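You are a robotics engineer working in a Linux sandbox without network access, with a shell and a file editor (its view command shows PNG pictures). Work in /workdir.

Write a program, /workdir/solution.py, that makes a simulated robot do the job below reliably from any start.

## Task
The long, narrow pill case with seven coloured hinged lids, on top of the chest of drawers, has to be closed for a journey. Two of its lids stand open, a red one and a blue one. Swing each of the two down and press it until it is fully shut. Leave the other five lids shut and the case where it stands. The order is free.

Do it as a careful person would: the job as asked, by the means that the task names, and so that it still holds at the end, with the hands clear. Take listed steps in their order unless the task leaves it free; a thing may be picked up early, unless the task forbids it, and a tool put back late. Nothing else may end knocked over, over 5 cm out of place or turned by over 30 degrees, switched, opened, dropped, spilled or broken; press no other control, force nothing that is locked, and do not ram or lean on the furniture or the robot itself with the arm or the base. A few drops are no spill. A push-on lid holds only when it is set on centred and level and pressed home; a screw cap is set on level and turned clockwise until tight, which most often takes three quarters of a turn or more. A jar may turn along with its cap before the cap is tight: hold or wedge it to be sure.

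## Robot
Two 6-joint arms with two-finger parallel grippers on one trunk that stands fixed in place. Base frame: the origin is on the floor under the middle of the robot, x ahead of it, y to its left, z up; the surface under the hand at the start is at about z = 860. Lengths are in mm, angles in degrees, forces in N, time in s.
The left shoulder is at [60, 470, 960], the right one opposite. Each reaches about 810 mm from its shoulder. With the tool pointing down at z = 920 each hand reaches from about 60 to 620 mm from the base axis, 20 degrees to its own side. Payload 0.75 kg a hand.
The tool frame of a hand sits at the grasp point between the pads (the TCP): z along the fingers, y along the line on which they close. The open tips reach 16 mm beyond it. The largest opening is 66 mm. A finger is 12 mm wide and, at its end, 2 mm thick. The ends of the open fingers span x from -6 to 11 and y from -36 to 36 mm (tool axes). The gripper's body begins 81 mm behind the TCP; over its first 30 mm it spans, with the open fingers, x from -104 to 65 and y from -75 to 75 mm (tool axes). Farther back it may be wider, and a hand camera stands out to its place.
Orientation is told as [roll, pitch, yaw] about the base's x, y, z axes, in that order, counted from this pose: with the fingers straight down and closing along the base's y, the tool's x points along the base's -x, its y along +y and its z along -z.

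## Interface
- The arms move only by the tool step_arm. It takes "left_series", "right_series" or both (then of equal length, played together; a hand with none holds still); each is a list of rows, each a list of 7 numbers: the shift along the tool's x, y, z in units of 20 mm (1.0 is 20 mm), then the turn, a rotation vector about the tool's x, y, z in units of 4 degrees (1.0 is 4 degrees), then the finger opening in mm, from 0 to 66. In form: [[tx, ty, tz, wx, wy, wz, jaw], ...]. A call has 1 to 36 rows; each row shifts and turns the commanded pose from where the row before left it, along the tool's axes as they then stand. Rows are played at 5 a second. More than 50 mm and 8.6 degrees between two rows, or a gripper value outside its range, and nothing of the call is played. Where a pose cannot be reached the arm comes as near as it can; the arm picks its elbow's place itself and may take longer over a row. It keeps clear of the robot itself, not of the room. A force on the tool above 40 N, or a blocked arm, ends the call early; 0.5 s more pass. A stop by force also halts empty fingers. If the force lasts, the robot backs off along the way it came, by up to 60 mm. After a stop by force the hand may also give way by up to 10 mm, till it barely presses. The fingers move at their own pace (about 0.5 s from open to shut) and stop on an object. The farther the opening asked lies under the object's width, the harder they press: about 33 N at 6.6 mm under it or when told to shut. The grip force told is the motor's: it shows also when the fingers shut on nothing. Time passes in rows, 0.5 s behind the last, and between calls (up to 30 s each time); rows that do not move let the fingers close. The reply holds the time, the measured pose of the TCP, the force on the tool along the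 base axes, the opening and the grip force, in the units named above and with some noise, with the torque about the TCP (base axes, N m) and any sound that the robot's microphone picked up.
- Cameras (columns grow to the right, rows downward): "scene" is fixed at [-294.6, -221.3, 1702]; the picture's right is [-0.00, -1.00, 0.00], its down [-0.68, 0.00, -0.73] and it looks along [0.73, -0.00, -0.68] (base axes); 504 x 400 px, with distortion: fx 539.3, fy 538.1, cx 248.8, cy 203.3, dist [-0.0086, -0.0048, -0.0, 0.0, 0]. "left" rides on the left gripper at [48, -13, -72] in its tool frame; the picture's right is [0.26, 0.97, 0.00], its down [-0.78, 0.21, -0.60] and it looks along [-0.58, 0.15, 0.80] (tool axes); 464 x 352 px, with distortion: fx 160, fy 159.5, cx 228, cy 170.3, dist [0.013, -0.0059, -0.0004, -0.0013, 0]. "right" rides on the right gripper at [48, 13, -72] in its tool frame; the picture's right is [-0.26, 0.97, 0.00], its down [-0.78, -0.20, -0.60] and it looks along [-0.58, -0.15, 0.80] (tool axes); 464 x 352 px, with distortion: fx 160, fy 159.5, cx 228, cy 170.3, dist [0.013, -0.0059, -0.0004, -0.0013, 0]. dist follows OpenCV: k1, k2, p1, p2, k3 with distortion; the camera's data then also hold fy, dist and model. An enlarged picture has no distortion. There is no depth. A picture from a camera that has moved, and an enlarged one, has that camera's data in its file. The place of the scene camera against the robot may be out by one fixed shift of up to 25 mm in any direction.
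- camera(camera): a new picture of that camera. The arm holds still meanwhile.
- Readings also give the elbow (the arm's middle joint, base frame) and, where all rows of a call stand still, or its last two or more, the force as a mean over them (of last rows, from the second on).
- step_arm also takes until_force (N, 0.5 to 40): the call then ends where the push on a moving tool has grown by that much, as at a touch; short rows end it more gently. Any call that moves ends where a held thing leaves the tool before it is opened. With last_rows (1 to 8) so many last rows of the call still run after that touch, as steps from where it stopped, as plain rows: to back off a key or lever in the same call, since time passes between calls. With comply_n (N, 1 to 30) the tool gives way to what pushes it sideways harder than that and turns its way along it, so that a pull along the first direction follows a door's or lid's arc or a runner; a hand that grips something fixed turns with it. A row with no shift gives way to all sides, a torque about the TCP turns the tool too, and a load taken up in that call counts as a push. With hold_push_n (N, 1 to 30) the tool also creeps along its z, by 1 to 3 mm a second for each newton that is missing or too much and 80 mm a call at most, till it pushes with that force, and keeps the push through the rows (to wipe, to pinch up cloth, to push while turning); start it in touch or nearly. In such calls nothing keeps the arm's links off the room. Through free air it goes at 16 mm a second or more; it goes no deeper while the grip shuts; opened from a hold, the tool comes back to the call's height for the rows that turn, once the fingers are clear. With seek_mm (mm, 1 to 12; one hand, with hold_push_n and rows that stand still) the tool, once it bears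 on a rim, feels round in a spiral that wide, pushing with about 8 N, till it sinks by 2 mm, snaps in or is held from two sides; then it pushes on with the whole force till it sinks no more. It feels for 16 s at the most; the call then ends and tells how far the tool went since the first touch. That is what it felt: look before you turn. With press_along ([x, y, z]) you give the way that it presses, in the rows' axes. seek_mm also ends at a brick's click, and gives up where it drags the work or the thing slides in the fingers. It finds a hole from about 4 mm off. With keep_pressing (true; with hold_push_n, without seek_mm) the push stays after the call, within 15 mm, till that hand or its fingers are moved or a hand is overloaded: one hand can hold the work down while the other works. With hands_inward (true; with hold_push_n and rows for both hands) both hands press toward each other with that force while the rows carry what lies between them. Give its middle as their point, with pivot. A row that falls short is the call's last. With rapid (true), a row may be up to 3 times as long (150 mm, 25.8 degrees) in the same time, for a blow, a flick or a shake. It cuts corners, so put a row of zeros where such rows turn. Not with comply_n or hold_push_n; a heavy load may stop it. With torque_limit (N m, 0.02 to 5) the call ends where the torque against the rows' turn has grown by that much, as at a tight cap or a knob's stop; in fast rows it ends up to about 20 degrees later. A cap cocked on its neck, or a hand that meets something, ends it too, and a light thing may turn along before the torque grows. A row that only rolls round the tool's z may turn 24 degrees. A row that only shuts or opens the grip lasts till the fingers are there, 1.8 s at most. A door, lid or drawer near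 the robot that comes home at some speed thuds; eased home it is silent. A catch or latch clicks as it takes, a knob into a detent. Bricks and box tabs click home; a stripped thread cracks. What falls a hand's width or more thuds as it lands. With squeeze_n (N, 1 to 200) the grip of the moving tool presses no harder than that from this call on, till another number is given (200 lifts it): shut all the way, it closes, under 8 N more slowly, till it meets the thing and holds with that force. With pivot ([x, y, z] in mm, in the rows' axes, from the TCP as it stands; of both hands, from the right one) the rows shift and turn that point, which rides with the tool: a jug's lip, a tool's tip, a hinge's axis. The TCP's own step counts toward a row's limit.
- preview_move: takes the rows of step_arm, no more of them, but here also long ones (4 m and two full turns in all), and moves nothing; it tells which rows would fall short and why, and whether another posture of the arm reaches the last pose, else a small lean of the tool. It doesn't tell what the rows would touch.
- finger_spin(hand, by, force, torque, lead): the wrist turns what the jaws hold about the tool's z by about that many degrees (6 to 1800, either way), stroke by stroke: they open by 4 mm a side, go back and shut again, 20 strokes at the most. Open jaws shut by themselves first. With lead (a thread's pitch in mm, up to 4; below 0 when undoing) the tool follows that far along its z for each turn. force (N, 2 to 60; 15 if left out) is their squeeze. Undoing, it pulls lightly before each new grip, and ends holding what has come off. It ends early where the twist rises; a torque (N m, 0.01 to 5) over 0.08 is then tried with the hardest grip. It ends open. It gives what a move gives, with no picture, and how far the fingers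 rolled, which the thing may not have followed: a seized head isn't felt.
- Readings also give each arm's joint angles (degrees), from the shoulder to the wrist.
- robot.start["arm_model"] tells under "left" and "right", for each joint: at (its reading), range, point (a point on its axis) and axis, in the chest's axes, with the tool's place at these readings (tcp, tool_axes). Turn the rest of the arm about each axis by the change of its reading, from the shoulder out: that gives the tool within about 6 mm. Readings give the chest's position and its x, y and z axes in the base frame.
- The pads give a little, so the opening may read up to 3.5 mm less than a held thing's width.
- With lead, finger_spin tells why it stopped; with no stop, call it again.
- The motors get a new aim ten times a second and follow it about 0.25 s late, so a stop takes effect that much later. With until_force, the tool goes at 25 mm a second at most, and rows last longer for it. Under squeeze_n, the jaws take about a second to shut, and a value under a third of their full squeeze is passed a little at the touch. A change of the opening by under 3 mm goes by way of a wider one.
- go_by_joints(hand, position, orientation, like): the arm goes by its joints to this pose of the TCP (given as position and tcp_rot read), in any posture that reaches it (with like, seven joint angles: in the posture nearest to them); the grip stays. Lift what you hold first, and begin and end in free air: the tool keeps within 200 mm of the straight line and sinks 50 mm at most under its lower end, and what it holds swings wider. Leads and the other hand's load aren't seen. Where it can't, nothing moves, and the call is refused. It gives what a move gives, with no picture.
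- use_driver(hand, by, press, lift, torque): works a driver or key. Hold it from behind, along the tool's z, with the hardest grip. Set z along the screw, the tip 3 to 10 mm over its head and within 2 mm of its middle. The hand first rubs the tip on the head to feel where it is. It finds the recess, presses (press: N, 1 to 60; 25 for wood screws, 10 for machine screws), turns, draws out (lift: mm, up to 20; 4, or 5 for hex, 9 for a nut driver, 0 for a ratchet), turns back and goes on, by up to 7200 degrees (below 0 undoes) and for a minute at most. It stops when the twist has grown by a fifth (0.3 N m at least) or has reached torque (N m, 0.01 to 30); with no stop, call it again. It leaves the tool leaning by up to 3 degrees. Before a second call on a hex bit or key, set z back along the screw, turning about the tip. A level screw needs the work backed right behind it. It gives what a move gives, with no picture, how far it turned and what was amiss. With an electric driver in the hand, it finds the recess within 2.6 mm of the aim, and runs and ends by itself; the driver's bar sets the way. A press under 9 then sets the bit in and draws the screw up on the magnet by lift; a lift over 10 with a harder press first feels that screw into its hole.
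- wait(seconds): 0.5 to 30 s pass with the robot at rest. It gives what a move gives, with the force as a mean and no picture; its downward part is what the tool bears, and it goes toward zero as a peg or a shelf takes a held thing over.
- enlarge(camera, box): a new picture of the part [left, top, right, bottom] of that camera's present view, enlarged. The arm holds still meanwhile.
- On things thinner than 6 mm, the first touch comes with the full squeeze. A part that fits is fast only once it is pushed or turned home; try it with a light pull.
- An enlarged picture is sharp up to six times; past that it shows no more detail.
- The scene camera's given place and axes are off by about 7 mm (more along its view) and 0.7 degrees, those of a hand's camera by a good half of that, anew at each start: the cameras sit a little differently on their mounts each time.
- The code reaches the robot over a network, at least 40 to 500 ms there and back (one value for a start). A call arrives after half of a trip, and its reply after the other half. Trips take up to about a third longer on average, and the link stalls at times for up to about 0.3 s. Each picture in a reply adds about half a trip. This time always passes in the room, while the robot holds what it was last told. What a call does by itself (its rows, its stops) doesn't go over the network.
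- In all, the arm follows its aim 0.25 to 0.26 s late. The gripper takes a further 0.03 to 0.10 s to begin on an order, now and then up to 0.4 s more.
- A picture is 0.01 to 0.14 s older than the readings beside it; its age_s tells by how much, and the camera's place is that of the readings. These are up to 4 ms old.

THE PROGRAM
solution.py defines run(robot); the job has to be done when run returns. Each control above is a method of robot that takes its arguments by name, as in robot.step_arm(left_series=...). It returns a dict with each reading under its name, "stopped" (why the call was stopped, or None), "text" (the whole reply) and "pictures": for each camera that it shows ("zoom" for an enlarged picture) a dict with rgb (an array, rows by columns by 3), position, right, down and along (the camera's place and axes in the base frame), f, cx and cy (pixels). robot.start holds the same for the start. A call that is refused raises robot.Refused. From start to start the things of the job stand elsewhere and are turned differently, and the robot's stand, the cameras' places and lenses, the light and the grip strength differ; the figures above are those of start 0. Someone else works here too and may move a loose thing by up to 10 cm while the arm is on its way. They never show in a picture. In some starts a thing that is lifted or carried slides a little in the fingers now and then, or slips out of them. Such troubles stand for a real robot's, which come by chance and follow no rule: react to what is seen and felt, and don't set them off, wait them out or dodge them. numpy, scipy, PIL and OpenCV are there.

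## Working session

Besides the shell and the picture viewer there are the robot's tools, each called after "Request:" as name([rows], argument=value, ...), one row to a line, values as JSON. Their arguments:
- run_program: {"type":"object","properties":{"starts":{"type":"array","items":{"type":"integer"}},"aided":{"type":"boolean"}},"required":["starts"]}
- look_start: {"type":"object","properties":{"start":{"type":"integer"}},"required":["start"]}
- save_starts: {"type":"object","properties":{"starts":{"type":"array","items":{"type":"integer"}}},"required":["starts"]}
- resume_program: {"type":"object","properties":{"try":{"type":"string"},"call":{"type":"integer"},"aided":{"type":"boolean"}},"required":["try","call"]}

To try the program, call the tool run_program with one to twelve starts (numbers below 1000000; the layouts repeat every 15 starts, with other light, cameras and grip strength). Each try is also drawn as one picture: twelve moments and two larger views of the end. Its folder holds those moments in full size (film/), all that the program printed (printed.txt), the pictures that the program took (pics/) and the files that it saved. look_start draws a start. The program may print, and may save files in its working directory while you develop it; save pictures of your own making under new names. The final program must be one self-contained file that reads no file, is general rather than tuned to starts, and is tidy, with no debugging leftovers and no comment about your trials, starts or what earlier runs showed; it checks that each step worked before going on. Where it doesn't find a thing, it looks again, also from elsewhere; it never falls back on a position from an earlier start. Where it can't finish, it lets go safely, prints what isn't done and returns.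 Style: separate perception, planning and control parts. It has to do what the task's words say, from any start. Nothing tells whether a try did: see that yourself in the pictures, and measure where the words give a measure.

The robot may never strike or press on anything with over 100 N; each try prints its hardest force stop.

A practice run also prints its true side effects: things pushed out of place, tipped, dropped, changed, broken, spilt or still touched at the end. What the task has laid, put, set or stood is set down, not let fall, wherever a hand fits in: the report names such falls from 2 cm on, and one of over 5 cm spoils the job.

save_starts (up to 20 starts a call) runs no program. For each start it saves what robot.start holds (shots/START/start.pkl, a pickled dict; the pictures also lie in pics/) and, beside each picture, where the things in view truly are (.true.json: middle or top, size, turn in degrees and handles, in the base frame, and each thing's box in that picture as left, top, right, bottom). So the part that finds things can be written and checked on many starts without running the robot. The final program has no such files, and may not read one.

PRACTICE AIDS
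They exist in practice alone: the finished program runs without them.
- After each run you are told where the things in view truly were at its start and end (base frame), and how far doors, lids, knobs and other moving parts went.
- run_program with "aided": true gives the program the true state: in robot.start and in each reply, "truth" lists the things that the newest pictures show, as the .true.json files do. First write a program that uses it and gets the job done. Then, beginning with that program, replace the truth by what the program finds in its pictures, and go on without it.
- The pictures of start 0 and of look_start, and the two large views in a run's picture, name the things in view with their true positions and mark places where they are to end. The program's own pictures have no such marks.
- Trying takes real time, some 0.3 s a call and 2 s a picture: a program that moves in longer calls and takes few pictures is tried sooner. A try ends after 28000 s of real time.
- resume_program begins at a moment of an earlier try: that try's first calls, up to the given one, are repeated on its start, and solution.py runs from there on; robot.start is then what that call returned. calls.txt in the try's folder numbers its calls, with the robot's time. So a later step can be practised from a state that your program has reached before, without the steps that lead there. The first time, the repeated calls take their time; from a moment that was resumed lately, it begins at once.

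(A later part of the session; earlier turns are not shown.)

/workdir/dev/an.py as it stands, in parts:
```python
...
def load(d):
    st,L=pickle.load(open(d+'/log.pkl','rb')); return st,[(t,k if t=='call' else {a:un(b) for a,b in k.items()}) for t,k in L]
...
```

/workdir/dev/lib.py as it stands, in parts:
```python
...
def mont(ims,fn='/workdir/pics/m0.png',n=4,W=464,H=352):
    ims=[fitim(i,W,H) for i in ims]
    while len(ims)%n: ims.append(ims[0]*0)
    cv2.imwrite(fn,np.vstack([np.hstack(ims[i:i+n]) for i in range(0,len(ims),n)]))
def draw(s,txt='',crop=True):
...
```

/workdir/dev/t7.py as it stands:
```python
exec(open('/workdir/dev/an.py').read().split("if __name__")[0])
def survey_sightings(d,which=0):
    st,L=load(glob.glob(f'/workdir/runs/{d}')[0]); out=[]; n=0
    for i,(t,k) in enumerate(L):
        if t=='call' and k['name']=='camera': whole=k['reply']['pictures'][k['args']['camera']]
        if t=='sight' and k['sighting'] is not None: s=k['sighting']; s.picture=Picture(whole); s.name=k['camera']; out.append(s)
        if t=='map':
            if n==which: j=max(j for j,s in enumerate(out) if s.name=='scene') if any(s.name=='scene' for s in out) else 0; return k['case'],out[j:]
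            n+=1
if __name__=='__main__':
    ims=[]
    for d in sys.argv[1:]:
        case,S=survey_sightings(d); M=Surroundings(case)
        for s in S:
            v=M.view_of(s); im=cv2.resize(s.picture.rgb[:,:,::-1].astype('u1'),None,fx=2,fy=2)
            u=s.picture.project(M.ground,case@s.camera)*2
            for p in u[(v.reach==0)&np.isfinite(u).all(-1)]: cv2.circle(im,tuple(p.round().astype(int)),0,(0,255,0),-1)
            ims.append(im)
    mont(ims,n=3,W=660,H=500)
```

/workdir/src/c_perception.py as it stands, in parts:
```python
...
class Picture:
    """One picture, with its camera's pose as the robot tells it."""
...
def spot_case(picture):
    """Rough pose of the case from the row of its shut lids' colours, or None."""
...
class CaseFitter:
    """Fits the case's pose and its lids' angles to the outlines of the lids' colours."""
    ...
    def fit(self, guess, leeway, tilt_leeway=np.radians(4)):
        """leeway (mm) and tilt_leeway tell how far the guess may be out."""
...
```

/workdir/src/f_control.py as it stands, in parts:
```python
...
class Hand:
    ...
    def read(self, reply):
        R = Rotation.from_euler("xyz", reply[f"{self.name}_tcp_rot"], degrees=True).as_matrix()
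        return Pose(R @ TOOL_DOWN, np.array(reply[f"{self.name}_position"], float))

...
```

```bash
cd /workdir; cat src/d_space.py src/e_planning.py
```

```text
class HandCamera:
    """How a camera sits on its hand, and what it can see from there."""

    def __init__(self, data, tool):
        self.lens = Picture(data)
        self.told = tool.inverse() @ self.lens.camera
        self.mount = self.told

    def sees(self, points, jaw, margin=12.0):
        """Whether points (tool frame) lie in the picture and clear of the fingers."""
        seen = self.lens.inside(self.lens.project(points, self.mount), margin)
        ray = points - self.mount.p
        ray = ray / np.maximum(ray[..., 2:], 1e-3)
        for back in np.arange(0, FINGER_LENGTH, 10):
            x, y, _ = np.moveaxis(self.mount.p - FINGERTIP + ray * (FINGERTIP[2] - back - self.mount.p[2]), -1, 0)
            half_x, width = finger_section(back)
            seen &= (np.abs(x) > half_x + 6) | (np.abs(np.abs(y) - (jaw + width) / 2) > width / 2 + 6)
        return seen

    def calibrate(self, pictures):
        """Correct the mount by where the open fingers' tips show in these pictures."""
        brightest = np.max([p.value / np.percentile(p.value, 80) for p in pictures], axis=0)
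        corners = FINGERTIP + np.array([[FINGER_END[0], side * (JAW_OPEN / 2 + 0.5), 0] for side in (-1, 1)])
        seen = []
        for expected, inward in zip(self.lens.project(corners, self.told), (0.5, -0.5)):
            left, top = np.rint(expected).astype(int) - 24
            patch = cv2.resize(brightest[top:top + 49, left:left + 49], None, fx=4, fy=4)
            labels, _ = ndimage.label(patch <= np.interp(0.4, (0, 1), np.percentile(patch, (8, 80))))
            finger = (np.argwhere(labels == 1 + np.bincount(labels.ravel())[1:].argmax())[:, ::-1] - 1.5) / 4
            seen.append(finger[np.argmax(finger @ [inward, -1.0])] + [left, top])
        fit = least_squares(lambda shift: (self.lens.project(corners, self.told.shifted(shift)) - seen).ravel(),
                            np.zeros(3))
        if np.linalg.norm(fit.x) < 20 and np.abs(fit.fun).max() < 2.5:
            self.mount = self.told.shifted(fit.x)


@dataclass
class View:
    """One picture laid out on the surface's grid."""
    eye: np.ndarray        # the camera's place, in cells
    reach: np.ndarray      # down to which level the line of sight to each cell is free
    covered: np.ndarray    # cells that some thing other than the case hides


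def disc(radius):
    return cv2.getStructuringElement(cv2.MORPH_ELLIPSE, (2 * radius + 1,) * 2)


class Surroundings:
    """How high things may stand round the case.

    Wherever a camera sees the bare surface or the case, its line of sight is free, and so
    is the room above that line.  What no such line has cleared counts as taken.
    """

    CELL = 4.0
    HALF_SIDE = 340.0
    LEVELS = 62              # nothing on the chest is taken to be higher
    HANDLE_LEVELS = 22       # up to here things may jut out over the bare surface

    def __init__(self, case):
        self.case = case
        ticks = np.arange(-self.HALF_SIDE, self.HALF_SIDE + 1, self.CELL)
        self.ground = case.p + np.stack(np.meshgrid(ticks, ticks, [0.0], indexing="ij"), axis=-1)[:, :, 0]
        self.surface = self.heights = self.room = None

    def cells(self, points):
        return (points - self.ground[0, 0]) / self.CELL

    def bare_wood(self, picture, pixels):
        """Which cells show wood, and which show something else that is neither black nor a glare."""
        shown = picture.inside(pixels, 1)
        r, g, b = (np.log(sample(picture.smooth[..., c], pixels) + 2) for c in range(3))
        warm, yellow = r - g, g - b
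        usual = (shown & (np.linalg.norm(self.ground - self.case.p, axis=-1) < 150)
                 & (np.abs(warm - 0.3) < 0.15) & (np.abs(yellow - 0.43) < 0.22))
        if usual.sum() < 100:
            return np.zeros_like(shown), np.zeros_like(shown)
        warm, yellow = warm - np.median(warm[usual]), yellow - np.median(yellow[usual])
        shade = np.median(g[usual]) - g
        deepen = np.clip(shade, 0, 1)                    # shadows deepen the wood's colour
        wood = (warm > -0.08) & (warm < 0.08 + 0.12 * deepen) & (yellow > -0.11) & (yellow < 0.10 + 0.16 * deepen)
        lit = shown & (shade < 1)
        return ndimage.binary_opening(lit & wood, np.ones((3, 3))), lit & ~wood & (shade > -0.05)

    def view_of(self, sighting):
        camera = self.case @ sighting.camera
        eye = self.cells(camera.p)
        bare, other = self.bare_wood(sighting.picture, sighting.picture.project(self.ground, camera))
        boxes = []
        for lid in range(7):
            frame = lid_frame(lid, sighting.angles[lid])
            boxes.append((lid, CASE_BOX * [1 / 6, 1.1, 1.1] + frame.p * [1, 0, 0]))
            boxes += [(lid, frame.place(LID_BOX * [1.1, 0.3, 1] - [0, along, 0])) for along in (0, 11, 22, 33)]
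        reach = np.full(bare.shape, self.LEVELS, np.uint8)
        behind_case = np.zeros(bare.shape, np.uint8)
        for lid, box in sorted(boxes, key=lambda item: item[1][:, 2].max()):
            cells = self.cells(self.case.place(box))
            cast = eye + (cells - eye) * (eye[2] / (eye[2] - cells[:, 2:]))
            outline = cv2.convexHull(np.rint(cast[:, 1::-1] * 16).astype(np.int32))
            cv2.fillConvexPoly(behind_case, outline, 1, shift=4)
            if sighting.support[lid] > 0.45:
                cv2.fillConvexPoly(reach, outline, int(cells[:, 2].max()), shift=4)
        reach = cv2.erode(reach, disc(1))
        reach[bare & (reach == self.LEVELS)] = 0
        return View(eye, reach, other & (cv2.dilate(behind_case, disc(3)) == 0))

    def along_sight(self, layer, eye, level, border=0, downward=False):
        """Carry a map of the surface up the lines of sight to a level, or that level's map down."""
        scale = (eye[2] / max(eye[2] - level - 0.5, 1e-3)) ** (-1 if downward else 1)
        warp = np.array([[scale, 0, (1 - scale) * eye[1]], [0, scale, (1 - scale) * eye[0]]])
        return cv2.warpAffine(layer, warp, layer.shape[::-1], borderValue=border,
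                              flags=cv2.INTER_NEAREST | cv2.WARP_INVERSE_MAP)

    def column_of(self, view):
        """Which places a view shows to be free, and which lie in line with some thing."""
        levels = range(self.LEVELS)
        cleared = [(self.along_sight(view.reach, view.eye, level, self.LEVELS) <= level) for level in levels]
        cleared = [cv2.erode(layer.astype(np.uint8), disc(level // 21 if level > 30 else 0))
                   for level, layer in enumerate(cleared)]     # high up, lines of sight are less sure
        covered = [self.along_sight(view.covered.astype(np.uint8), view.eye, level) for level in levels]
        return np.stack(cleared, axis=-1), np.stack(covered, axis=-1)

    def carve(self, sightings):
        """Work out the heights, and the distance from every place to the nearest thing."""
        cleared, covered = np.sum([self.column_of(self.view_of(sighting)) for sighting in sightings], axis=0)
        bare = cleared[..., 0] >= 3
        self.surface = bare & (np.arange(len(bare))[:, None] > bare.argmax(axis=0) + 7)     # off the front edge
        free = cleared > 0
        free[self.before_the_edge(cleared[..., 0] >= 2) | self.under_the_case()] = True
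        taken = ~free
        outvoted = (covered >= 3) & (cleared[..., :1] < 2)     # one view alone may have mistaken a thing's foot
        outvoted[..., self.HANDLE_LEVELS:] = False
        for level in range(1, self.LEVELS):
            taken[..., level] &= taken[..., level - 1] | outvoted[..., level]
        taken = cv2.morphologyEx(taken.astype(np.uint8), cv2.MORPH_OPEN, disc(2))
        jutting = cv2.dilate(taken, disc(3))
        jutting[..., :self.HANDLE_LEVELS] |= cv2.dilate(taken[..., 5], disc(9))[..., None]
        taken = (jutting > 0) & ~free
        self.heights = np.where(taken.any(axis=-1), self.LEVELS - taken[..., ::-1].argmax(axis=-1), 0)
        solid = np.arange(self.LEVELS + 18) < self.heights[..., None]
        self.room = self.CELL * np.where(solid, 0.5 - ndimage.distance_transform_edt(solid),
                                         ndimage.distance_transform_edt(~solid) - 0.5)

    def before_the_edge(self, bare):
        """Cells between the robot and the surface's front edge."""
        first = bare.argmax(axis=0)
        farthest = np.percentile(first[bare.any(axis=0)], 80) if bare.any() else 0
        return np.arange(len(bare))[:, None] < np.minimum(ndimage.grey_opening(first, 31), farthest) + 2

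    def under_the_case(self):
        x, y, _ = np.moveaxis(self.case.inverse().place(self.ground), -1, 0)
        under = (np.abs(x) < 99) & (np.abs(y) < 29)
        for lid in TASK_LIDS:
            under |= (np.abs(x - (lid - 3) * LID_PITCH) < 17) & (y > 0) & (y < 43)
        return under

    def distance(self, points):
        """From points to the nearest thing; below zero inside it."""
        cells = (self.cells(points) - [0, 0, 0.5]).reshape(-1, 3)
        return ndimage.map_coordinates(self.room, cells.T, order=1, mode="nearest").reshape(points.shape[:-1])

    def unexplained(self, sighting, camera, jaw):
        """Area (square mm) near the case that is hidden although nothing known stands in the way."""
        view = self.view_of(sighting)
        heights = cv2.dilate(self.heights.astype(np.uint8), disc(2))
        known = np.any([self.along_sight(heights, view.eye, level, downward=True) > level
                        for level in range(0, self.LEVELS, 2)], axis=0)
        tool = self.case @ sighting.camera @ camera.mount.inverse()
        watched = (camera.sees(tool.inverse().place(self.ground), jaw) & self.surface
                   & (np.linalg.norm(self.ground - self.case.p, axis=-1) < 230))
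        return ndimage.binary_opening(view.covered & watched & ~known, np.ones((3, 3))).sum() * self.CELL ** 2


# ======================================================================================
# Planning: where to look from, and how to stroke a lid shut
# ======================================================================================

SAFE_Z = SURFACE_Z + 255.0               # above this the hand passes over everything
PRESS_RADIUS = 32.0                      # from the hinge to where the lid is pressed
SURVEY_OFFSETS = ((0, 200), (0, -200), (-190, 0), (90, 0))     # of the camera from the case
SURVEY_HEIGHT = 330.0


def tool_with_tip(R, tip):
    return Pose(R, np.zeros(3)).shifted(tip - R @ FINGERTIP)


def parking_pose(arm):
    return Pose(TOOL_DOWN, np.array([260.0, 430.0 * arm.side, SAFE_Z + 25]))


def pose_overhead(arm, tool):
    """The nearest pose in reach at the safe height with the tool's present axes, or None."""
    inward = unit((arm.shoulder - tool.p) * [1, 1, 0])
    rise = max(SAFE_Z + 5 - fingertip(tool)[2], 0.0)
    options = tool.shifted(rise * UP + np.arange(0, 260, 20)[:, None] * inward)
    good = np.flatnonzero(arm.reaches(options, reserve=0.5))
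    return options[good[0]] if len(good) else None


def route(arm, start, end):
    """Poses to pass on a way at the safe height, so that all of it is in reach."""
    outward = unit((end.p - arm.shoulder) * [1, 1, 0])
    hub = np.append((arm.shoulder + 330 * outward)[:2], SAFE_Z + 25)
    hubs = [Pose(attitude(-UP, np.array(yaw_of(tool.R))), hub) for tool in (start, end)]
    for stops in ([end], hubs[:1] + [end], hubs[1:] + [end], hubs + [end]):
        legs = [arm.path(a, b) for a, b in zip([start] + stops, stops)]
        if all(arm.reaches(leg, reserve=0.3).all() for leg in legs):
            return stops
    return [parking_pose(arm), end]


def viewpoint(arm, camera, wish, subject, seed=0):
    """A pose at the safe height whose camera is near wish and sees all of subject, and its cost."""
    rng = np.random.default_rng(seed)
    count, middle = 40000, subject.mean(axis=0)
    place = np.column_stack([wish[:2] + rng.uniform(-220, 220, (count, 2)), rng.uniform(15, 50, count) + SAFE_Z])
    along = unit(unit(middle - place) + rng.normal(0, 0.4, (count, 3)))
    tools = Pose(attitude(along, rng.uniform(-np.pi, np.pi, count)), place)
    tools = tools[arm.reaches(tools) & (along[:, 2] < -0.7)]
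    tools = tools[camera.sees(tools.inverse().place(subject), JAW_OPEN, margin=25).all(axis=-1)]
    centres, radii = arm.spheres(tools, JAW_OPEN)
    tools = tools[((centres[..., 2] - radii).min(axis=-1) > SAFE_Z)
                  & ((centres[..., 0] + radii).max(axis=-1) < middle[0] + 130)
                  & (np.abs(centres[..., 1]) + radii < np.abs(arm.shoulder[1]) + 50).all(axis=-1)]
    if not len(tools.p):
        return None, np.inf
    ring = np.array([[r * np.cos(a), r * np.sin(a), 0] for r in (90, 170, 250) for a in np.arange(16) * np.pi / 8])
    shown = camera.sees(tools.inverse().place(ring + [*middle[:2], SURFACE_Z]), JAW_OPEN).mean(axis=-1)
    cost = np.linalg.norm((tools @ camera.mount).p - wish, axis=-1) + 250 * (1 - shown)
    return tools[cost.argmin()], cost.min()


class Bearing:
    """Turns true tool poses on the map into the readings at which the hand takes them."""

    def __init__(self, frame=Pose(np.eye(3), np.zeros(3)), twist=np.eye(3)):
        self.frame, self.twist = frame, twist

    @classmethod
    def taken_from(cls, sighting, camera, map_case):
        """The bearing that holds near the posture from which the hand camera saw the case."""
        case = sighting.levelled()
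        true = case @ sighting.camera @ camera.mount.inverse()
        read = sighting.picture.camera @ camera.told.inverse()
        return cls((case @ map_case.inverse()).shifted(read.p - true.p), read.R @ true.R.T)

    def __call__(self, tool):
        placed = self.frame @ tool
        return Pose(self.twist @ placed.R, placed.p)

    def true_pose(self, reading):
        return self.frame.inverse() @ Pose(self.twist.T @ reading.R, reading.p)


@dataclass
class Fit:
    """How the fingers are put to the open lid."""
    jaw: float             # shut, both go behind the lid; ajar, one does and takes less room
    gap: float             # between the finger and the lid's back
    depth: float           # under the lid's top edge
    aside: float           # off the lid's middle, along the row
    cost: float            # of making do with this


JAW_AJAR = 34.0
FITS = tuple(Fit(jaw, gap, depth, aside, cost + abs(aside) + 8 * (jaw > 0))
             for jaw in (0.0, JAW_AJAR)
             for gap, depth, asides, cost in ((8, 15, [0], 0), (5, 13, [0, -6, 6], 20), (3.5, 11, [0, -6, 6], 60))
             for aside in asides)


@dataclass
class Stroke:
    """How one lid is to be shut; the tool keeps the same axes throughout."""
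    entry: Pose            # at the safe height
    lookout: Pose          # close to the lid, with the case in view
    fit: Fit


class StrokePlanner:
    """Chooses the posture that shuts a lid with the most room to spare."""

    FINGER_ROOM, BODY_ROOM, APPROACH_ROOM = 12.0, 26.0, 36.0

    def __init__(self, arm, camera, surroundings, bearing, angles, lid):
        self.arm, self.camera, self.surroundings, self.bearing = arm, camera, surroundings, bearing
        self.case, self.angles, self.lid = surroundings.case, angles, lid
        self.hinge = self.case @ lid_frame(lid, 0.0)

    def plan(self, seed=0):
        """The best stroke, or None; another seed favours other postures."""
        rng = np.random.default_rng(seed)
        options = []
        for jaw in sorted({fit.jaw for fit in self.fits()}):
            R, cost = self.postures(jaw)
            cost = cost + rng.uniform(0, 30 if seed else 1, len(cost))
            for fit in (fit for fit in FITS if fit.jaw == jaw):
                tools = self.way(R, fit)[:, [0, 1, 3, 6, -2, -1]]
                good = np.flatnonzero(self.in_reach(tools).all(axis=-1))
                total = fit.cost + cost[good] + self.crowding(tools[good], jaw, self.FINGER_ROOM, self.BODY_ROOM)
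                options += [(total[i], fit, tools[good[i]]) for i in np.argsort(total)[:30]]
        best_cost, best = np.inf, None
        for cost, fit, tools in sorted(options, key=lambda option: option[0]):
            if cost >= best_cost:
                break
            lookout, lookout_cost = self.lookout(tools[0], tools[-1], fit.jaw)
            entry, entry_cost = self.entry(lookout, fit.jaw) if lookout else (None, np.inf)
            if cost + lookout_cost + entry_cost < best_cost:
                best_cost, best = cost + lookout_cost + entry_cost, Stroke(entry, lookout, fit)
        return best

    def fits(self):
        """The fits that suit the lid as it stands."""
        return [fit for fit in FITS if not fit.jaw or self.angles[self.lid] > np.radians(85)]

    def prong(self, R, jaw):
        """For each posture, in the case's axes: the end that pushes, and its edges' points from there."""
        axes = self.case.R.T @ R
        axes[..., 1] *= np.where(axes[:, 1:2, 1] < 0, -1, 1)         # y toward the finger behind the lid
        edges = np.array([finger_corners(back, jaw) for back in range(40)]) - FINGERTIP
        if jaw:
            edges[..., 1] = np.maximum(edges[..., 1], jaw / 2)
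        end = edges[0].mean(axis=0)
        return axes @ end, np.einsum("nij,bcj->nbci", axes, edges - end)

    def postures(self, jaw):
        """Tool axes to choose from, and how awkward each is for pushing the lid."""
        tilt, side, yaw = np.radians([(tilt, side, yaw) for tilt in range(0, 46, 5)
                                      for side in range(0, 360, 15 if tilt > 6 else 45 if tilt else 360)
                                      for yaw in range(0, 360, 10 if jaw else 15)]).T
        along = np.stack([np.sin(tilt) * np.cos(side), np.sin(tilt) * np.sin(side), -np.cos(tilt)], axis=-1)
        R = self.case.R @ attitude(along, yaw)
        end, edges = self.prong(R, jaw)
        slant = edges[:, -1] - edges[:, 0]
        overhang = np.degrees(np.arctan2(-slant[..., 1], slant[..., 2]).max(axis=-1))
        cost = 0.5 * np.degrees(tilt)
        if self.angles[self.lid] > np.radians(70):       # a flank that leans over the lid jams on its edge
            cost += 0.2 * np.maximum(overhang - 16, 0) ** 2
        good = self.arm.reaches(self.bearing(tool_with_tip(R, self.hinge.p + 30 * UP)))
        if jaw:                                          # the idle finger has to clear the case and the surface
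            good &= (2 * end[:, 1] > 29) & (2 * end[:, 2] - edges[:, 0, :, 2].min(axis=-1) < 16)
        return R[good], cost[good]

    def way(self, R, fit):
        """Tool poses for each posture: above the start, behind the lid, round the hinge, home, drawn back."""
        angle = max(self.angles[self.lid], np.radians(20))
        end, edges = self.prong(R, fit.jaw)
        if angle > np.radians(70):
            _, lean, height = lid_frame(self.lid, angle).R @ [0, -LID_LENGTH - TAB_LENGTH, LID_TOP]
            bulge = np.where(edges[..., 2] < fit.depth, -edges[..., 1], 0).max(axis=(1, 2))
            run = max(lean, 0) + fit.gap
            start = np.column_stack(np.broadcast_arrays(fit.aside, bulge + run, height - fit.depth))
            climb = run * np.array([0, -1, 0.25])        # the lid's edge rises until it is upright
            first = start[:, None] + np.linspace(0, 1, 4)[:, None] * climb
        else:
            first = np.tile(lid_frame(self.lid, angle + np.radians(35)).R @ [0, -PRESS_RADIUS, 0], (len(R), 1, 1))
        aside, y, z = first[:, -1].T
        share = np.linspace(0, 1, 8)[1:, None]
        arc = (1 - share) * np.arctan2(z, -y) + share * np.radians(16)
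        radius = (1 - share) * np.hypot(y, z) + share * (PRESS_RADIUS + 1)
        toe = -edges[:, 0, :, 2].min(axis=-1)            # the end's lowest corner touches first
        fall = np.stack([aside * np.maximum(1 - 2 * share, 0), -radius * np.cos(arc),
                         radius * np.sin(arc) + share * toe], axis=-1).swapaxes(0, 1)
        home = np.column_stack(np.broadcast_arrays(0, -PRESS_RADIUS, LID_TOP + toe))[:, None]
        along = (self.case.R.T @ R)[:, None, :, 2]
        lift = fit.depth + 28 + 2 * np.maximum(end[:, 2], 0)          # takes both fingers well over the lid
        hover = first[:, :1] + lift[:, None, None] * along / along[..., 2:]
        ends = np.concatenate([hover, first, fall, home, home - 70 * along], axis=1)
        return tool_with_tip(R[:, None], self.hinge.place(ends - end[:, None]))

    def in_reach(self, tools):
        return self.arm.reaches(self.bearing(tools), reserve=1.3)

    def gaps(self, tools, jaw):
        """For each ball of the arm, the distance to the nearest thing or other open lid."""
        centres, radii = self.arm.spheres(tools, jaw)
        distance = self.surroundings.distance(centres)
        for lid in TASK_LIDS:
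            if lid != self.lid and self.angles[lid] > np.radians(15):
                local = (self.case @ lid_frame(lid, self.angles[lid])).inverse().place(centres)
                distance = np.minimum(distance, np.linalg.norm(local - np.clip(local, *LID_BOX[[0, -1]]), axis=-1))
        return distance - radii, radii

    def crowding(self, tools, jaw, finger_room, body_room):
        """The cost of coming nearer to things than wished, along each row of poses."""
        gaps, radii = self.gaps(tools, jaw)
        wished = np.interp(radii, (6, 17), (finger_room, body_room))
        short = np.maximum(wished - gaps.min(axis=-2), 0) ** 2
        return short[..., radii < 13].max(axis=-1) + 0.5 * short[..., radii >= 13].max(axis=-1) + short.mean(axis=-1)

    def lids_shown(self, tools, jaw):
        """Which lids the hand camera sees from these poses."""
        marks = np.array([[[(lid - 3) * LID_PITCH, y, HINGE_Z] for y in (-HINGE_Y, HINGE_Y)] for lid in range(7)])
        seen = self.camera.sees(tools.inverse().place(self.case.place(marks.reshape(-1, 3))), jaw, margin=16)
        return seen.reshape(-1, 7, 2).all(axis=-1)

    def cheapest(self, tools, jaw, cost, goals):
        """Of these poses the best, counting the room on the straight ways to the goals."""
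        order = np.argsort(cost)[:60]
        tools, cost = tools[order], cost[order]
        if not len(cost):
            return None, np.inf
        share = np.linspace(0, 0.8, 5)[:, None]
        for goal in goals:
            ways = tools[:, None].shifted(share * (goal.p - tools.p[:, None]))
            cost = cost + 0.3 * self.crowding(ways, jaw, 0.6 * self.APPROACH_ROOM, self.APPROACH_ROOM) / len(goals)
            cost = np.where(self.in_reach(ways).all(axis=-1), cost, np.inf)
        return (tools[cost.argmin()] if np.isfinite(cost.min()) else None), cost.min()

    def lookout(self, hover, leave, jaw):
        across = np.arange(-120, 121, 15)
        shifts = np.array([[x, y, z] for x in across for y in across for z in (85, 105, 125, 150)], float)
        tools = tool_with_tip(hover.R, self.hinge.p + shifts)
        shown = self.lids_shown(tools, jaw)
        count = shown[:, OTHER_LIDS].sum(axis=-1)
        good = (count >= 3) & shown[:, self.lid] & self.in_reach(tools)
        cost = 6.0 * (5 - count) + 0.2 * np.linalg.norm(tools.p - hover.p, axis=-1)
        return self.cheapest(tools[good], jaw, cost[good], (hover, leave))

    def entry(self, lookout, jaw):
        across = np.arange(-240, 241, 30)
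        rise = SAFE_Z + 5 - fingertip(lookout)[2]
        tools = lookout.shifted(np.array([[x, y, rise] for x in across for y in across]))
        good = self.in_reach(tools)
        count = self.lids_shown(tools, jaw)[:, OTHER_LIDS].sum(axis=-1)
        cost = 10.0 * (count < 4) + 0.08 * np.linalg.norm((tools.p - lookout.p)[:, :2], axis=-1)
        return self.cheapest(tools[good], jaw, cost[good], (lookout,))
```

```bash
cd /workdir; cat src/f_control.py; cat dev/wrap.py; cat dev/t13.py
```

```text
# ======================================================================================
# Control: moving the hands, and doing the job
# ======================================================================================

class Trouble(Exception):
    """A step did not work out."""


class Rearranged(Trouble):
    """Things no longer stand where the map has them."""


class Hand:
    """One arm.  Its soft joints trail their aim, so each is led by what it was last seen to trail."""

    MOST_LEAD = np.radians(5)

    def __init__(self, robot, name):
        self.robot, self.name = robot, name
        self.arm = Arm(name, robot.start)
        self.pose = self.aim = self.read(robot.start)
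        self.camera = HandCamera(robot.start["pictures"][name], self.pose)
        self.jaw = JAW_OPEN
        self.leads = np.zeros((2, 6))            # for each joint's two ways of turning
        self.ways = np.zeros(6, int)
        self.clicked = False

    def read(self, reply):
        R = Rotation.from_euler("xyz", reply[f"{self.name}_tcp_rot"], degrees=True).as_matrix()
        return Pose(R @ TOOL_DOWN, np.array(reply[f"{self.name}_position"], float))

    def play(self, aims):
        """Send the arm through these aims."""
        rows = []
        for aim in aims:
            step = self.aim.inverse() @ aim
            twist = Rotation.from_matrix(step.R).as_rotvec()
            parts = int(max(np.linalg.norm(step.p) / 45, np.degrees(np.linalg.norm(twist)) / 8)) + 1
            for part in range(parts):
                shift = Rotation.from_rotvec(-twist * part / parts).apply(step.p / parts)
                rows.append([*(shift / 20), *(np.degrees(twist) / parts / 4), self.jaw])
            self.aim = aim
        for first in range(0, len(rows), 36):
            reply = self.robot.step_arm(**{f"{self.name}_series": np.array(rows[first:first + 36]).tolist()})
            self.pose = self.read(reply)
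            self.clicked |= "click" in str(reply.get("heard"))
            if reply["stopped"] or "out of reach" in reply["text"]:
                self.aim = self.pose
                raise Trouble(f"the {self.name} arm stopped: {reply['stopped'] or 'out of reach'}")

    def move(self, *stops, start=None, gently=False, free=True):
        """Go straight through these poses, from start or from where the hand is.

        Gently, the steps are short and a joint takes up its slack before it turns round.
        free tells that nothing will hold the hand back, so that the leads can be learnt.
        """
        start = start or self.pose
        before = self.arm.solve(self.pose)[0]
        wanted = farthest = self.arm.solve(start)[0]
        aims = []
        for stop in stops:
            for ahead in self.arm.solve(self.arm.path(start, stop, 2.5 if gently else 24.0))[0]:
                gain = wrap(ahead - farthest) * (2 * self.ways - 1)
                turns = gain < -np.radians(0.1)
                farthest = np.where(turns | (gain > 0), ahead, farthest)
                old_lead = self.lead()
                self.ways = self.ways ^ turns
                if gently and turns.any():
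                    aims += [wanted + old_lead + share * (self.lead() - old_lead) for share in (0.6, 0.9, 1.0)]
                wanted = ahead
                aims.append(wanted + self.lead())
            start = stop
        self.play(self.arm.tool_at(np.array(aims)))
        if self.miss(start) > 45:
            self.aim = self.pose
            raise Trouble(f"the {self.name} arm did not get where it was sent")
        if free:
            now, sign = self.arm.solve(self.pose)[0], 2 * self.ways - 1
            pulling = (wrap(now - before) * sign > np.radians(0.15)) | (wrap(wanted - now) * sign > 0)
            trail = np.clip(wrap(aims[-1] - now), -self.MOST_LEAD, self.MOST_LEAD)
            self.leads[self.ways, range(6)] = np.where(pulling, trail, self.lead())

    def lead(self):
        return self.leads[self.ways, range(6)]

    def miss(self, target):
        return np.linalg.norm(fingertip(self.pose) - fingertip(target))

    def settle(self, target, within, tries=3):
        """Move, and correct until the fingertip is that near to its place."""
        for _ in range(tries):
            self.move(target, gently=self.miss(target) < 40)
            if self.miss(target) < within:
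                break

    def lower(self, target):
        """Go a short way down along the fingers; False if something holds them up."""
        held_up = []
        for _ in range(2):
            self.move(target, gently=True)
            held_up.append(dot(fingertip(target) - fingertip(self.pose), target.R[:, 2]))
            if self.miss(target) < 3.0:
                break
        return min(held_up) < 5.0

    def rest(self):
        self.play([self.aim, self.aim])

    def rise(self):
        """Go up to the safe height."""
        if fingertip(self.pose)[2] < SAFE_Z - 15:
            self.move(pose_overhead(self.arm, self.pose) or self.pose.shifted(60 * UP))

    def fly(self, target, jaw):
        """Go to a pose at the safe height, staying up there."""
        self.rise()
        self.jaw = jaw
        self.move(*route(self.arm, self.pose, target))

    def park(self):
        self.fly(parking_pose(self.arm), self.jaw)

    def press(self, home, overtravel):
        """Press straight down on what lies at home: by overtravel (mm of aim), or lightly after a click."""
        start = home.shifted(6 * UP)
        for depth in np.arange(-3.0, overtravel + 10, 2.5):
            target = home.shifted(-depth * UP)
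            self.move(target, start=start, gently=True, free=False)
            if fingertip(self.pose)[2] - fingertip(target)[2] > (4.0 if self.clicked else overtravel):
                break
            start = target


def take_picture(robot, camera):
    return Picture(robot.camera(camera=camera)["pictures"][camera])


def sight_case(robot, camera, expected=None):
    """Take a picture and find the case in it, sharpened by an enlarged one; None if it isn't there."""
    whole = take_picture(robot, camera)
    for guess in filter(None, (spot_case(whole), expected)):
        box = case_box(whole, guess)
        if box is None:
            continue
        close = Picture(robot.enlarge(camera=camera, box=box)["pictures"]["zoom"], whole.balance)
        sighting = CaseFitter(close).fit(guess, 14, np.radians(1 if camera == "scene" else 3.5))
        if sighting is not None and sighting.trustworthy():
            sighting.picture = whole
            return sighting
    return None


class Job:
    """Finds the case, maps the room round it and shuts its open lids one by one."""

    PASSES = 10

    def __init__(self, robot):
        self.robot = robot
        self.hands = [Hand(robot, "left"), Hand(robot, "right")]
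        self.hand = None                 # the one that does the work
        self.surroundings = self.bearing = self.overview = self.fixed_view = None
        self.angles = np.zeros(7)
        self.open_lids = list(TASK_LIDS)
        self.strokes = dict.fromkeys(TASK_LIDS, 0)
        self.latched = dict.fromkeys(TASK_LIDS, False)      # whether its catch was heard
        self.surveys = 0
        self.way_back = []               # readings that lead up to the safe height, the last one first

    def run(self):
        """Work until both lids are seen to be shut, trying again where a step fails."""
        setbacks = 0
        for _ in range(self.PASSES):
            try:
                if self.surroundings is None:
                    self.survey()
                for lid in list(self.open_lids):
                    self.shut_lid(lid, setbacks)
                    self.withdraw()
                if not self.open_lids and self.confirm():
                    return
            except (Trouble, self.robot.Refused) as trouble:
                print(f"Trying again: {trouble}")
                setbacks += 1
                if isinstance(trouble, Rearranged) or setbacks % 2 == 0:
                    self.surroundings = None
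                self.withdraw()

    def withdraw(self):
        """Go back up the way the hand came."""
        while self.way_back:
            try:
                self.hand.move(self.way_back.pop())
            except (Trouble, self.robot.Refused) as trouble:
                print(f"On the way back: {trouble}")

    def finish(self):
        """Take the hands clear and tell how things stand."""
        self.withdraw()
        try:
            if self.hand:
                self.hand.park()
        except (Trouble, self.robot.Refused) as trouble:
            print(f"While parking: {trouble}")
        if self.open_lids:
            print("Not done: not seen to be shut: " + ", ".join(f"the {LID_NAMES[lid]} lid" for lid in self.open_lids))
        else:
            print("Done: the red and the blue lid are shut.")

    def look_from(self, hand, tool):
        hand.fly(tool, JAW_OPEN)
        hand.rest()
        return sight_case(self.robot, hand.name)

    def search(self):
        """Look for the case with the hand cameras, over one stretch of the surface after another."""
        for y in (-120, 120, -330, 330, 0):
            hand = self.hands[y <= 0]
            spot = np.array([470.0, y, SURFACE_Z])
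            tool, _ = viewpoint(hand.arm, hand.camera, spot + [-120, 0, SURVEY_HEIGHT], spot[None], self.surveys)
            sighting = self.look_from(hand, tool) if tool else None
            hand.park()
            if sighting:
                return sighting
        raise Trouble("the pill case is not to be seen")

    def survey(self):
        """Find the case, look at it from all sides and map what stands round it."""
        self.surveys += 1
        for hand in self.hands:
            hand.rise()
        for hand in self.hands:
            hand.park()
        self.fixed_view = sight_case(self.robot, "scene")
        first = self.fixed_view or self.search()
        case = upright([first])
        self.hand = min(self.hands, key=lambda hand: np.linalg.norm(hand.arm.shoulder - case.p))
        seen = {hand: [] for hand in self.hands}
        for hand, tools in self.survey_stations(case):
            for tool in tools:
                sighting = self.look_from(hand, tool)
                if sighting:
                    seen[hand].append(sighting)
                    self.overview = tool
            if hand is not self.hand:
                hand.park()
        own = seen[self.hand]
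        if len(own) < 2:
            raise Rearranged("the hand camera did not see the case")
        self.hand.camera.calibrate([sighting.picture for sighting in own])
        sightings = [first, *seen[self.hands[0]], *seen[self.hands[1]]]
        self.angles = lid_angles(sightings)
        self.surroundings = Surroundings(upright(own))
        self.surroundings.carve(sightings)
        self.bearing = Bearing()
        for sighting in own:
            self.check_map(sighting)

    def survey_stations(self, case):
        """For each hand, the idle one first, the poses from which it is to look."""
        stations = {hand: [] for hand in sorted(self.hands, key=lambda hand: hand is self.hand)}
        for x, y in SURVEY_OFFSETS:
            wish = case.p + [x, y, SURVEY_HEIGHT]
            hands = self.hands if y * self.hand.arm.side < 0 else [self.hand]
            options = [(*viewpoint(hand.arm, hand.camera, wish, case.place(CASE_OUTLINE), self.surveys), hand)
                       for hand in hands]
            tool, _, hand = min(options, key=lambda option: option[1])
            if tool:
                stations[hand].append(tool)
        return stations.items()

    def wary(self):
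        """Signs of a change call for a new survey, but not without end: they may be errors of the readings."""
        return self.surveys < 4

    def check_map(self, sighting):
        """Make sure that what the working hand's camera shows agrees with the map."""
        if self.wary() and has_moved(self.surroundings.case, sighting):
            raise Rearranged("the case is not where the map has it")
        if self.wary() and self.surroundings.unexplained(sighting, self.hand.camera, self.hand.jaw) > 1200:
            raise Rearranged("something near the case is not on the map")

    def check_case(self, close=False):
        """Make sure that the case stands where it was surveyed and, from close by, where it is aimed at."""
        hand, expected = self.hand, {}
        if self.fixed_view:
            expected["scene"] = self.fixed_view.case
        if close:
            true = self.bearing.true_pose(hand.pose) @ hand.camera.mount
            expected[hand.name] = hand.pose @ hand.camera.told @ true.inverse() @ self.surroundings.case
        for camera, case in expected.items():
            if self.wary() and seems_shifted(take_picture(self.robot, camera), case):
                raise Rearranged("the case seems to have been moved")

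    def take_bearing(self):
        """Look at the case from where the hand is; None if it can't be seen."""
        self.hand.rest()
        sighting = sight_case(self.robot, self.hand.name, self.bearing.frame @ self.surroundings.case)
        if sighting:
            self.check_map(sighting)
            self.bearing = Bearing.taken_from(sighting, self.hand.camera, self.surroundings.case)
        return sighting

    def approach(self, stroke):
        """Go down to the stroke's lookout, taking new bearings until the hand is truly there."""
        hand = self.hand
        hand.fly(self.bearing(stroke.entry), stroke.fit.jaw)
        self.way_back.append(hand.pose)
        self.take_bearing()
        self.check_case()
        lookout = self.bearing(stroke.lookout)
        hand.move(lookout)
        hand.settle(lookout.shifted(22 * unit(self.way_back[-1].p - lookout.p)), 3.0, tries=2)     # learns the leads
        for _ in range(3):
            hand.settle(self.bearing(stroke.lookout), 4.0)
            sighting = self.take_bearing()
            if sighting is None:
                raise Trouble("the case is not to be seen from close by")
            there = self.bearing(stroke.lookout)
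            if hand.miss(there) < 10 and angle_between(hand.pose.R, there.R) < np.radians(3):
                break
        self.way_back.append(hand.pose)
        return sighting

    def judge(self, lid, sighting):
        """Note how a lid stands, and strike it off the list once it has been pressed and is down."""
        if sighting.shows_angle(lid):
            self.angles[lid] = sighting.angles[lid]
        if self.strokes[lid] and sighting.shows_shut(lid, self.latched[lid]):
            self.angles[lid] = 0.0
            self.open_lids.remove(lid)
        return lid not in self.open_lids

    def shut_lid(self, lid, seed):
        """Go to one lid, stroke it shut and look whether it is."""
        hand = self.hand
        planner = StrokePlanner(hand.arm, hand.camera, self.surroundings, self.bearing, self.angles, lid)
        stroke = planner.plan(seed + self.strokes[lid])
        if stroke is None:
            raise Trouble(f"no posture reaches the {LID_NAMES[lid]} lid")
        if self.judge(lid, self.approach(stroke)):
            return
        if stroke.fit not in planner.fits():
            raise Trouble(f"the {LID_NAMES[lid]} lid stands otherwise than planned for")
        way = self.bearing(planner.way(stroke.entry.R[None], stroke.fit)[0])
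        if not hand.arm.reaches(way, reserve=0.4).all():
            raise Trouble(f"the {LID_NAMES[lid]} lid is out of this posture's reach")
        self.get_behind(lid, way)
        self.swing_down(lid, way)
        sighting = self.take_bearing()
        if sighting is None:
            raise Trouble(f"the {LID_NAMES[lid]} lid is not to be seen after pressing it")
        self.judge(lid, sighting)

    def get_behind(self, lid, way):
        hand, hover, start = self.hand, way[0], way[1]
        hand.move(hover)
        self.way_back.append(hover)
        hand.settle(hover.shifted(way[3].p - start.p), 2.0, tries=2)       # learns the leads for the swing
        hand.settle(hover, 2.5, tries=2)
        self.check_case(close=True)
        for share in (0.35, 0.7, 1.0):
            if not hand.lower(hover.shifted(share * (start.p - hover.p))):
                raise Trouble(f"something is in the way behind the {LID_NAMES[lid]} lid")

    def swing_down(self, lid, way):
        """Carry the lid round its hinge, press it home and go back to the lookout."""
        hand = self.hand
        self.way_back[-1] = way[-1]
        self.strokes[lid] += 1
        hand.clicked = False
        try:
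            for index in range(2, len(way.p) - 2):
                hand.move(way[index], start=way[index - 1], gently=True, free=index < len(way.p) - 3)
            hand.press(way[-2], overtravel=8.0 + 4 * min(self.strokes[lid], 3))
        finally:
            self.latched[lid] |= hand.clicked
        hand.move(self.way_back.pop(), self.way_back.pop())

    def confirm(self):
        """Look at the whole case once more; lids that stand open go back on the list."""
        sighting = self.look_from(self.hand, self.overview)
        for lid in TASK_LIDS:
            if sighting and sighting.shows_angle(lid) and sighting.angles[lid] > np.radians(20):
                self.angles[lid], self.latched[lid] = sighting.angles[lid], False
                self.open_lids.append(lid)
        return not self.open_lids


def run(robot):
    job = Job(robot)
    try:
        job.run()
    finally:
        job.finish()


# ---- development logging ----
import pickle as _pk
_LOG=[]
def _plain(x):
    if isinstance(x,(Pose,Fit,Stroke,Bearing)): return (type(x).__name__,{k:_plain(v) for k,v in vars(x).items()})
    if isinstance(x,Sighting): return ('Sighting',{k:_plain(v) for k,v in vars(x).items() if k!='picture'})
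    if isinstance(x,(list,tuple)): return [_plain(v) for v in x]
    return x
def _note(tag,**k): _LOG.append((tag,{a:_plain(b) for a,b in k.items()}))
def _after(cls,name,fn):
    old=getattr(cls,name)
    def new(self,*a,**k):
        r=old(self,*a,**k); fn(self,r,*a,**k); return r
    setattr(cls,name,new)
_after(Hand,'move',lambda h,r,*s,**k:_note('move',hand=h.name,target=s[-1],pose=h.pose,aim=h.aim,free=k.get('free',True),ways=h.ways.copy(),leads=h.leads.copy()))
_after(StrokePlanner,'plan',lambda p,r,*a:_note('plan',lid=p.lid,stroke=r,angles=p.angles.copy(),bearing=p.bearing))
_after(StrokePlanner,'way',lambda p,r,R,f:len(R)==1 and _note('way',lid=p.lid,way=r[0],angles=p.angles.copy()))
_after(Surroundings,'carve',lambda m,r,s:_note('map',case=m.case,heights=m.heights.astype('u1')))
_after(Surroundings,'unexplained',lambda m,r,*a:_note('unexplained',area=r))
_after(HandCamera,'calibrate',lambda c,r,*a:_note('mount',mount=c.mount,told=c.told,ok=c.mount is not c.told))
_after(Job,'take_bearing',lambda j,r:_note('bearing',bearing=j.bearing,ok=r is not None))
_sight=sight_case
def sight_case(robot,camera,expected=None):
    r=_sight(robot,camera,expected); _note('sight',camera=camera,sighting=r,expected=expected); return r
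_ss=seems_shifted
def seems_shifted(p,c):
    r=_ss(p,c); _note('still',case=c,moved=r); return r
class _Robot:
    def __init__(self,robot): self._r=robot; self.start=robot.start; self.Refused=robot.Refused
    def __getattr__(self,name):
        def call(**k):
            r=getattr(self._r,name)(**k); _LOG.append(('call',dict(name=name,args=k,reply=r))); return r
        return call
_run=run
def run(robot):
    try: _run(_Robot(robot))
    finally: _pk.dump((robot.start,_LOG),open('log.pkl','wb'))
exec(open('/workdir/dev/t7.py').read().split("if __name__=='__main__':\n    ims")[0])
d='010_start22'; st,L=load('/workdir/runs/'+d); case,S=survey_sightings(d); M=Surroundings(case); M.carve(S); cam=HandCamera(st['pictures']['right'],rd(st,'right')); ims=[]
for i,(t,k) in enumerate(L):
    if t=='call' and k['name']=='camera': whole=k['reply']['pictures'][k['args']['camera']]
    if t=='call' and k['name']=='enlarge': zoom=k['reply']['pictures']['zoom']
    if t=='sight' and k['sighting']:
        s=k['sighting']; s.picture=Picture(whole)
        if 8<np.degrees(s.angles[0])<60 and len(ims)<4:
            z=Sighting(Picture(zoom,s.picture.balance),s.case,s.angles,s.support,s.spread); ims.append(draw(z,'%.0f'%np.degrees(s.angles[0])))
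    if t=='unexplained' and k['area']>1000:
        view=M.view_of(s); im=cv2.resize(s.picture.rgb[:,:,::-1].astype('u1'),None,fx=2,fy=2); u=s.picture.project(M.ground,case@s.camera)*2
        for m,c in ((M.surface&~view.covered,(0,255,0)),(M.surface&view.covered,(255,0,255))):
            for p in u[m&np.isfinite(u).all(-1)]: cv2.circle(im,tuple(p.round().astype(int)),1,c,-1)
        ims.append(im)
mont(ims,n=2,W=700,H=520)
```

```bash
cd /workdir; cat dev/lib.py | head -80; cat > dev/t16.py <<'EOF'
# draw refits that disagree with the truth
exec(open('/workdir/dev/an.py').read().split("if __name__")[0])
ims=[]
for d in sorted(sum([glob.glob(f'/workdir/runs/{a}*') for a in sys.argv[1:]],[])):
    st,L=load(d); shut=set(); lid=None
    for i,(t,k) in enumerate(L):
        if t=='plan': lid=k['lid']
        if t=='call' and 'click' in str(k['reply'].get('heard')): shut.add(lid)
        if t=='call' and k['name']=='camera': whole=Picture(k['reply']['pictures'][k['args']['camera']]); name=k['args']['camera']
        if t=='call' and k['name']=='enlarge': zoom=k['reply']['pictures']['zoom']
        if t=='sight' and k['sighting']:
            g=spot_case(whole) or k['expected']; Fi=CaseFitter(Picture(zoom,whole.balance)); S=Fi.fit(g,14,np.radians(1 if name=='scene' else 3.5))
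            for l in (0,4):
                err=np.degrees(S.angles[l])-(0 if l in shut else 110)
                if abs(err)>6 and S.support[l]>.4:
                    print(d,i,len(L),name,l,err,S.support.round(2))
                    ims.append(draw(S,'%.0f'%np.degrees(S.angles[l]))); ims.append(np.dstack([Fi.colours[l]*255,Fi.plain_colours[l]*255,Fi.plain_colours[l]*255]).astype('u1'))
mont(ims,n=2,W=700,H=520)
EOF
python dev/t16.py 009_start27
```

```text
import sys,pickle,json,glob,os,time
import numpy as np
np.set_printoptions(precision=1,suppress=True,linewidth=200)
for _f in sorted(glob.glob('/workdir/src/*.py')): exec(compile(open(_f).read(),_f,'exec'))
LAY={0:(449,-209,-50.6),1:(459,-188,-21.6),2:(419,-98,102.1),3:(542,-63,-14.4),4:(453,-140,147.4),5:(483,-198,4.5),6:(441,-165,-175),7:(371,-104,3.4),8:(487,-124,-10.4),9:(403,-50,10.2),10:(400,-81,-179.5),11:(494,-169,177.1),12:(536,-162,-68.8),13:(422,-124,-134.7),14:(419,-177,-73.5)}
def truecase(s):
    x,y,a=LAY[s%15]; return Pose(turn_z(np.radians(a)),np.array([x,y,860.]))
def rd(r,h): return Pose(Rotation.from_euler('xyz',r[h+'_tcp_rot'],degrees=True).as_matrix()@TOOL_DOWN,np.array(r[h+'_position'],float))
def rv(R): return np.degrees(Rotation.from_matrix(R).as_rotvec())
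def fitim(im,W=464,H=352):
    k=min(W/im.shape[1],H/im.shape[0]); im=cv2.resize(im,None,fx=k,fy=k); o=np.zeros((H,W,3),'u1'); o[:im.shape[0],:im.shape[1]]=im[:H,:W]; return o
def mont(ims,fn='/workdir/pics/m0.png',n=4,W=464,H=352):
    ims=[fitim(i,W,H) for i in ims]
    while len(ims)%n: ims.append(ims[0]*0)
    cv2.imwrite(fn,np.vstack([np.hstack(ims[i:i+n]) for i in range(0,len(ims),n)]))
def draw(s,txt='',crop=True):
    p=s.picture; k=3; im=cv2.resize(p.rgb[:,:,::-1].astype('u1'),None,fx=k,fy=k,interpolation=cv2.INTER_CUBIC)
    for l in range(7):
        pts,_=lid_rim(l,s.angles,s.camera.p)
        for u in p.project((s.case@lid_frame(l,s.angles[l])).place(pts)):
            if np.isfinite(u).all(): cv2.circle(im,tuple(((u+.5)*k-.5).round().astype(int)),2,(255,255,255),-1)
    if crop:
        u=p.project(s.case.place(CASE_OUTLINE))*k; a=np.maximum(np.nanmin(u,0)-20,0).astype(int); b=(np.nanmax(u,0)+20).astype(int)
        if (b-a>10).all() and (a<im.shape[1::-1]).all(): im=im[a[1]:b[1],a[0]:b[0]]
    im=fitim(im); cv2.putText(im,txt,(3,18),0,.55,(0,255,255),1); return im
def sightings(s,run='006'):
    L,_,_=pickle.load(open(f'/workdir/runs/{run}_start{s}/log.pkl','rb')); out=[]
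    for t,r,c in L[1:]:
        for k,d in r.get('pictures',{}).items():
            if k!='zoom': full=Picture(d); g=spot_case(full); name=k; continue
            if g is None: continue
            S=CaseFitter(Picture(d,full.balance)).fit(g,12)
            if S is None: continue
            S.picture=full; out.append((t,name,S))
    return L[0][1],out
OFF={**{k:(0,0) for k in(1,4,5,9,11,12,13)},**{k:(0,50) for k in(2,6,7,8,10)},0:(50,-50),3:(50,50),14:(0,-50)}
def true_heights(s,xy):
    """true heights above the surface at xy (...,2)"""
    q=xy-np.array(OFF[s%15]); H=np.zeros(xy.shape[:-1])
    def cyl(x,y,r,h): np.maximum(H,h*(np.hypot(q[...,0]-x,q[...,1]-y)<=r),out=H)
    def bar(x,y,a,r0,r1,w,h):
        d=q-[x,y]; u=d@[np.cos(np.radians(a)),np.sin(np.radians(a))]; v=d@[-np.sin(np.radians(a)),np.cos(np.radians(a))]
        np.maximum(H,h*((u>=r0)&(u<=r1)&(np.abs(v)<=w)),out=H)
    cyl(394.4,-317.8,43,62); bar(390,-330,-110,0,56,4,55)
    cyl(403.5,97.9,39,95); bar(410,80,-70,0,58,6,82); cyl(589.5,46.5,39,95); bar(580,30,-120,0,58,6,82)
    cyl(570,-310,32,165); cyl(570,-310,26,185); cyl(570,-310,16,216); cyl(459.7,-476.5,38,100); cyl(630,-460,40,90)
    bar(640,-150,0,-37,37,37,113); bar(640,-150,0,-41,41,41,116); cyl(540,316,80,240)
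    H[q[...,0]>735]=400
    return H
def show_heights(M,s,k=3):
    H=M.heights*M.CELL; T=true_heights(s,M.ground[...,:2])
    im=cv2.applyColorMap(np.clip(H,0,255).astype('u1'),cv2.COLORMAP_TURBO); im[H==0]=(60,60,60)
    im[(T>H+6)&(T<300)]=(255,0,255)
    im=cv2.resize(im[::-1,::-1],None,fx=k,fy=k,interpolation=0); T=cv2.resize(T[::-1,::-1],None,fx=k,fy=k,interpolation=0)
    im[cv2.morphologyEx(T.astype('f4'),cv2.MORPH_GRADIENT,np.ones((2,2)))>0]=255
    for l in range(7):
        c=(len(M.ground)-1-M.cells((M.case@lid_frame(l,np.radians(110)*(l in(0,4)))).place(LID_BOX))[:,1::-1]+.5)*k
        cv2.polylines(im,[cv2.convexHull(c.astype('i4'))],True,(0,0,0))
    return im

class TrueMap(Surroundings):
    def __init__(self,s,case=None):
        super().__init__(case or truecase(s))
        T=truecase(s)@self.case.inverse()
        self.heights=np.minimum(np.ceil(true_heights(s,T.place(self.ground)[...,:2])/self.CELL),self.LEVELS+17).astype(int)
        solid=np.arange(self.LEVELS+18)<self.heights[...,None]
        self.room=self.CELL*np.where(solid,.5-ndimage.distance_transform_edt(solid),ndimage.distance_transform_edt(~solid)-.5)
def overhang(pl,R,jaw):
    e=pl.prong(R[None],jaw)[1][0]; ed=e[-1]-e[0]; return np.degrees(np.arctan2(-ed[:,1],ed[:,2]).max())
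def describe(pl,S,TM=None):
    j=S.fit.jaw; w=pl.way(S.entry.R[None],S.fit)[0]; S.hover,S.swing,S.home,S.leave=w[0],w[1:-2],w[-2],w[-1]
    R=pl.case.R.T@S.hover.R; al=R[:,2]
    def g(tools,m):
        old=pl.surroundings; pl.surroundings=m; a,r=pl.gaps(tools,j); pl.surroundings=old; a=a.min(0); return '%d/%d'%(a[r<13].min(),a[r>=13].min())
    def seg(a,b): return a.shifted(np.linspace(0,1,8)[:,None]*(b.p-a.p))
    W=[S.swing,seg(S.hover,S.swing[0]),seg(S.home,S.leave)]; W=Pose(np.concatenate([w.R for w in W]),np.concatenate([w.p for w in W]))
    A=[seg(S.entry,S.lookout),seg(S.lookout,S.hover),seg(S.leave,S.lookout)]; A=Pose(np.concatenate([w.R for w in A]),np.concatenate([w.p for w in A]))
    tip=lambda t: pl.hinge.inverse().place(fingertip(t)[None])[0].round()
    return 'lid%d jaw %d gap %g/%g tilt %d over %d yaw %d look %s n=%d/%d gaps %s app %s'%(pl.lid,j,S.fit.gap,S.fit.aside,np.degrees(np.arccos(min(1,-al[2]))+.005),overhang(pl,S.hover.R,j),np.degrees(yaw_of(R)),tip(S.lookout),pl.lids_shown(S.lookout[None],j).sum(),pl.lids_shown(S.entry[None],j).sum(),g(W,pl.surroundings),g(A,pl.surroundings))+(' TRUE %s app %s'%(g(W,TM),g(A,TM)) if TM else '')
/workdir/runs/009_start27 122 197 right 0 47.41795527822339 [0.7 0.8 0.5 1.  1.  1.  1. ]
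/workdir/runs/009_start27 194 197 right 4 -8.014830363994994 [0.9 0.9 0.9 1.  0.7 1.  1. ]
```

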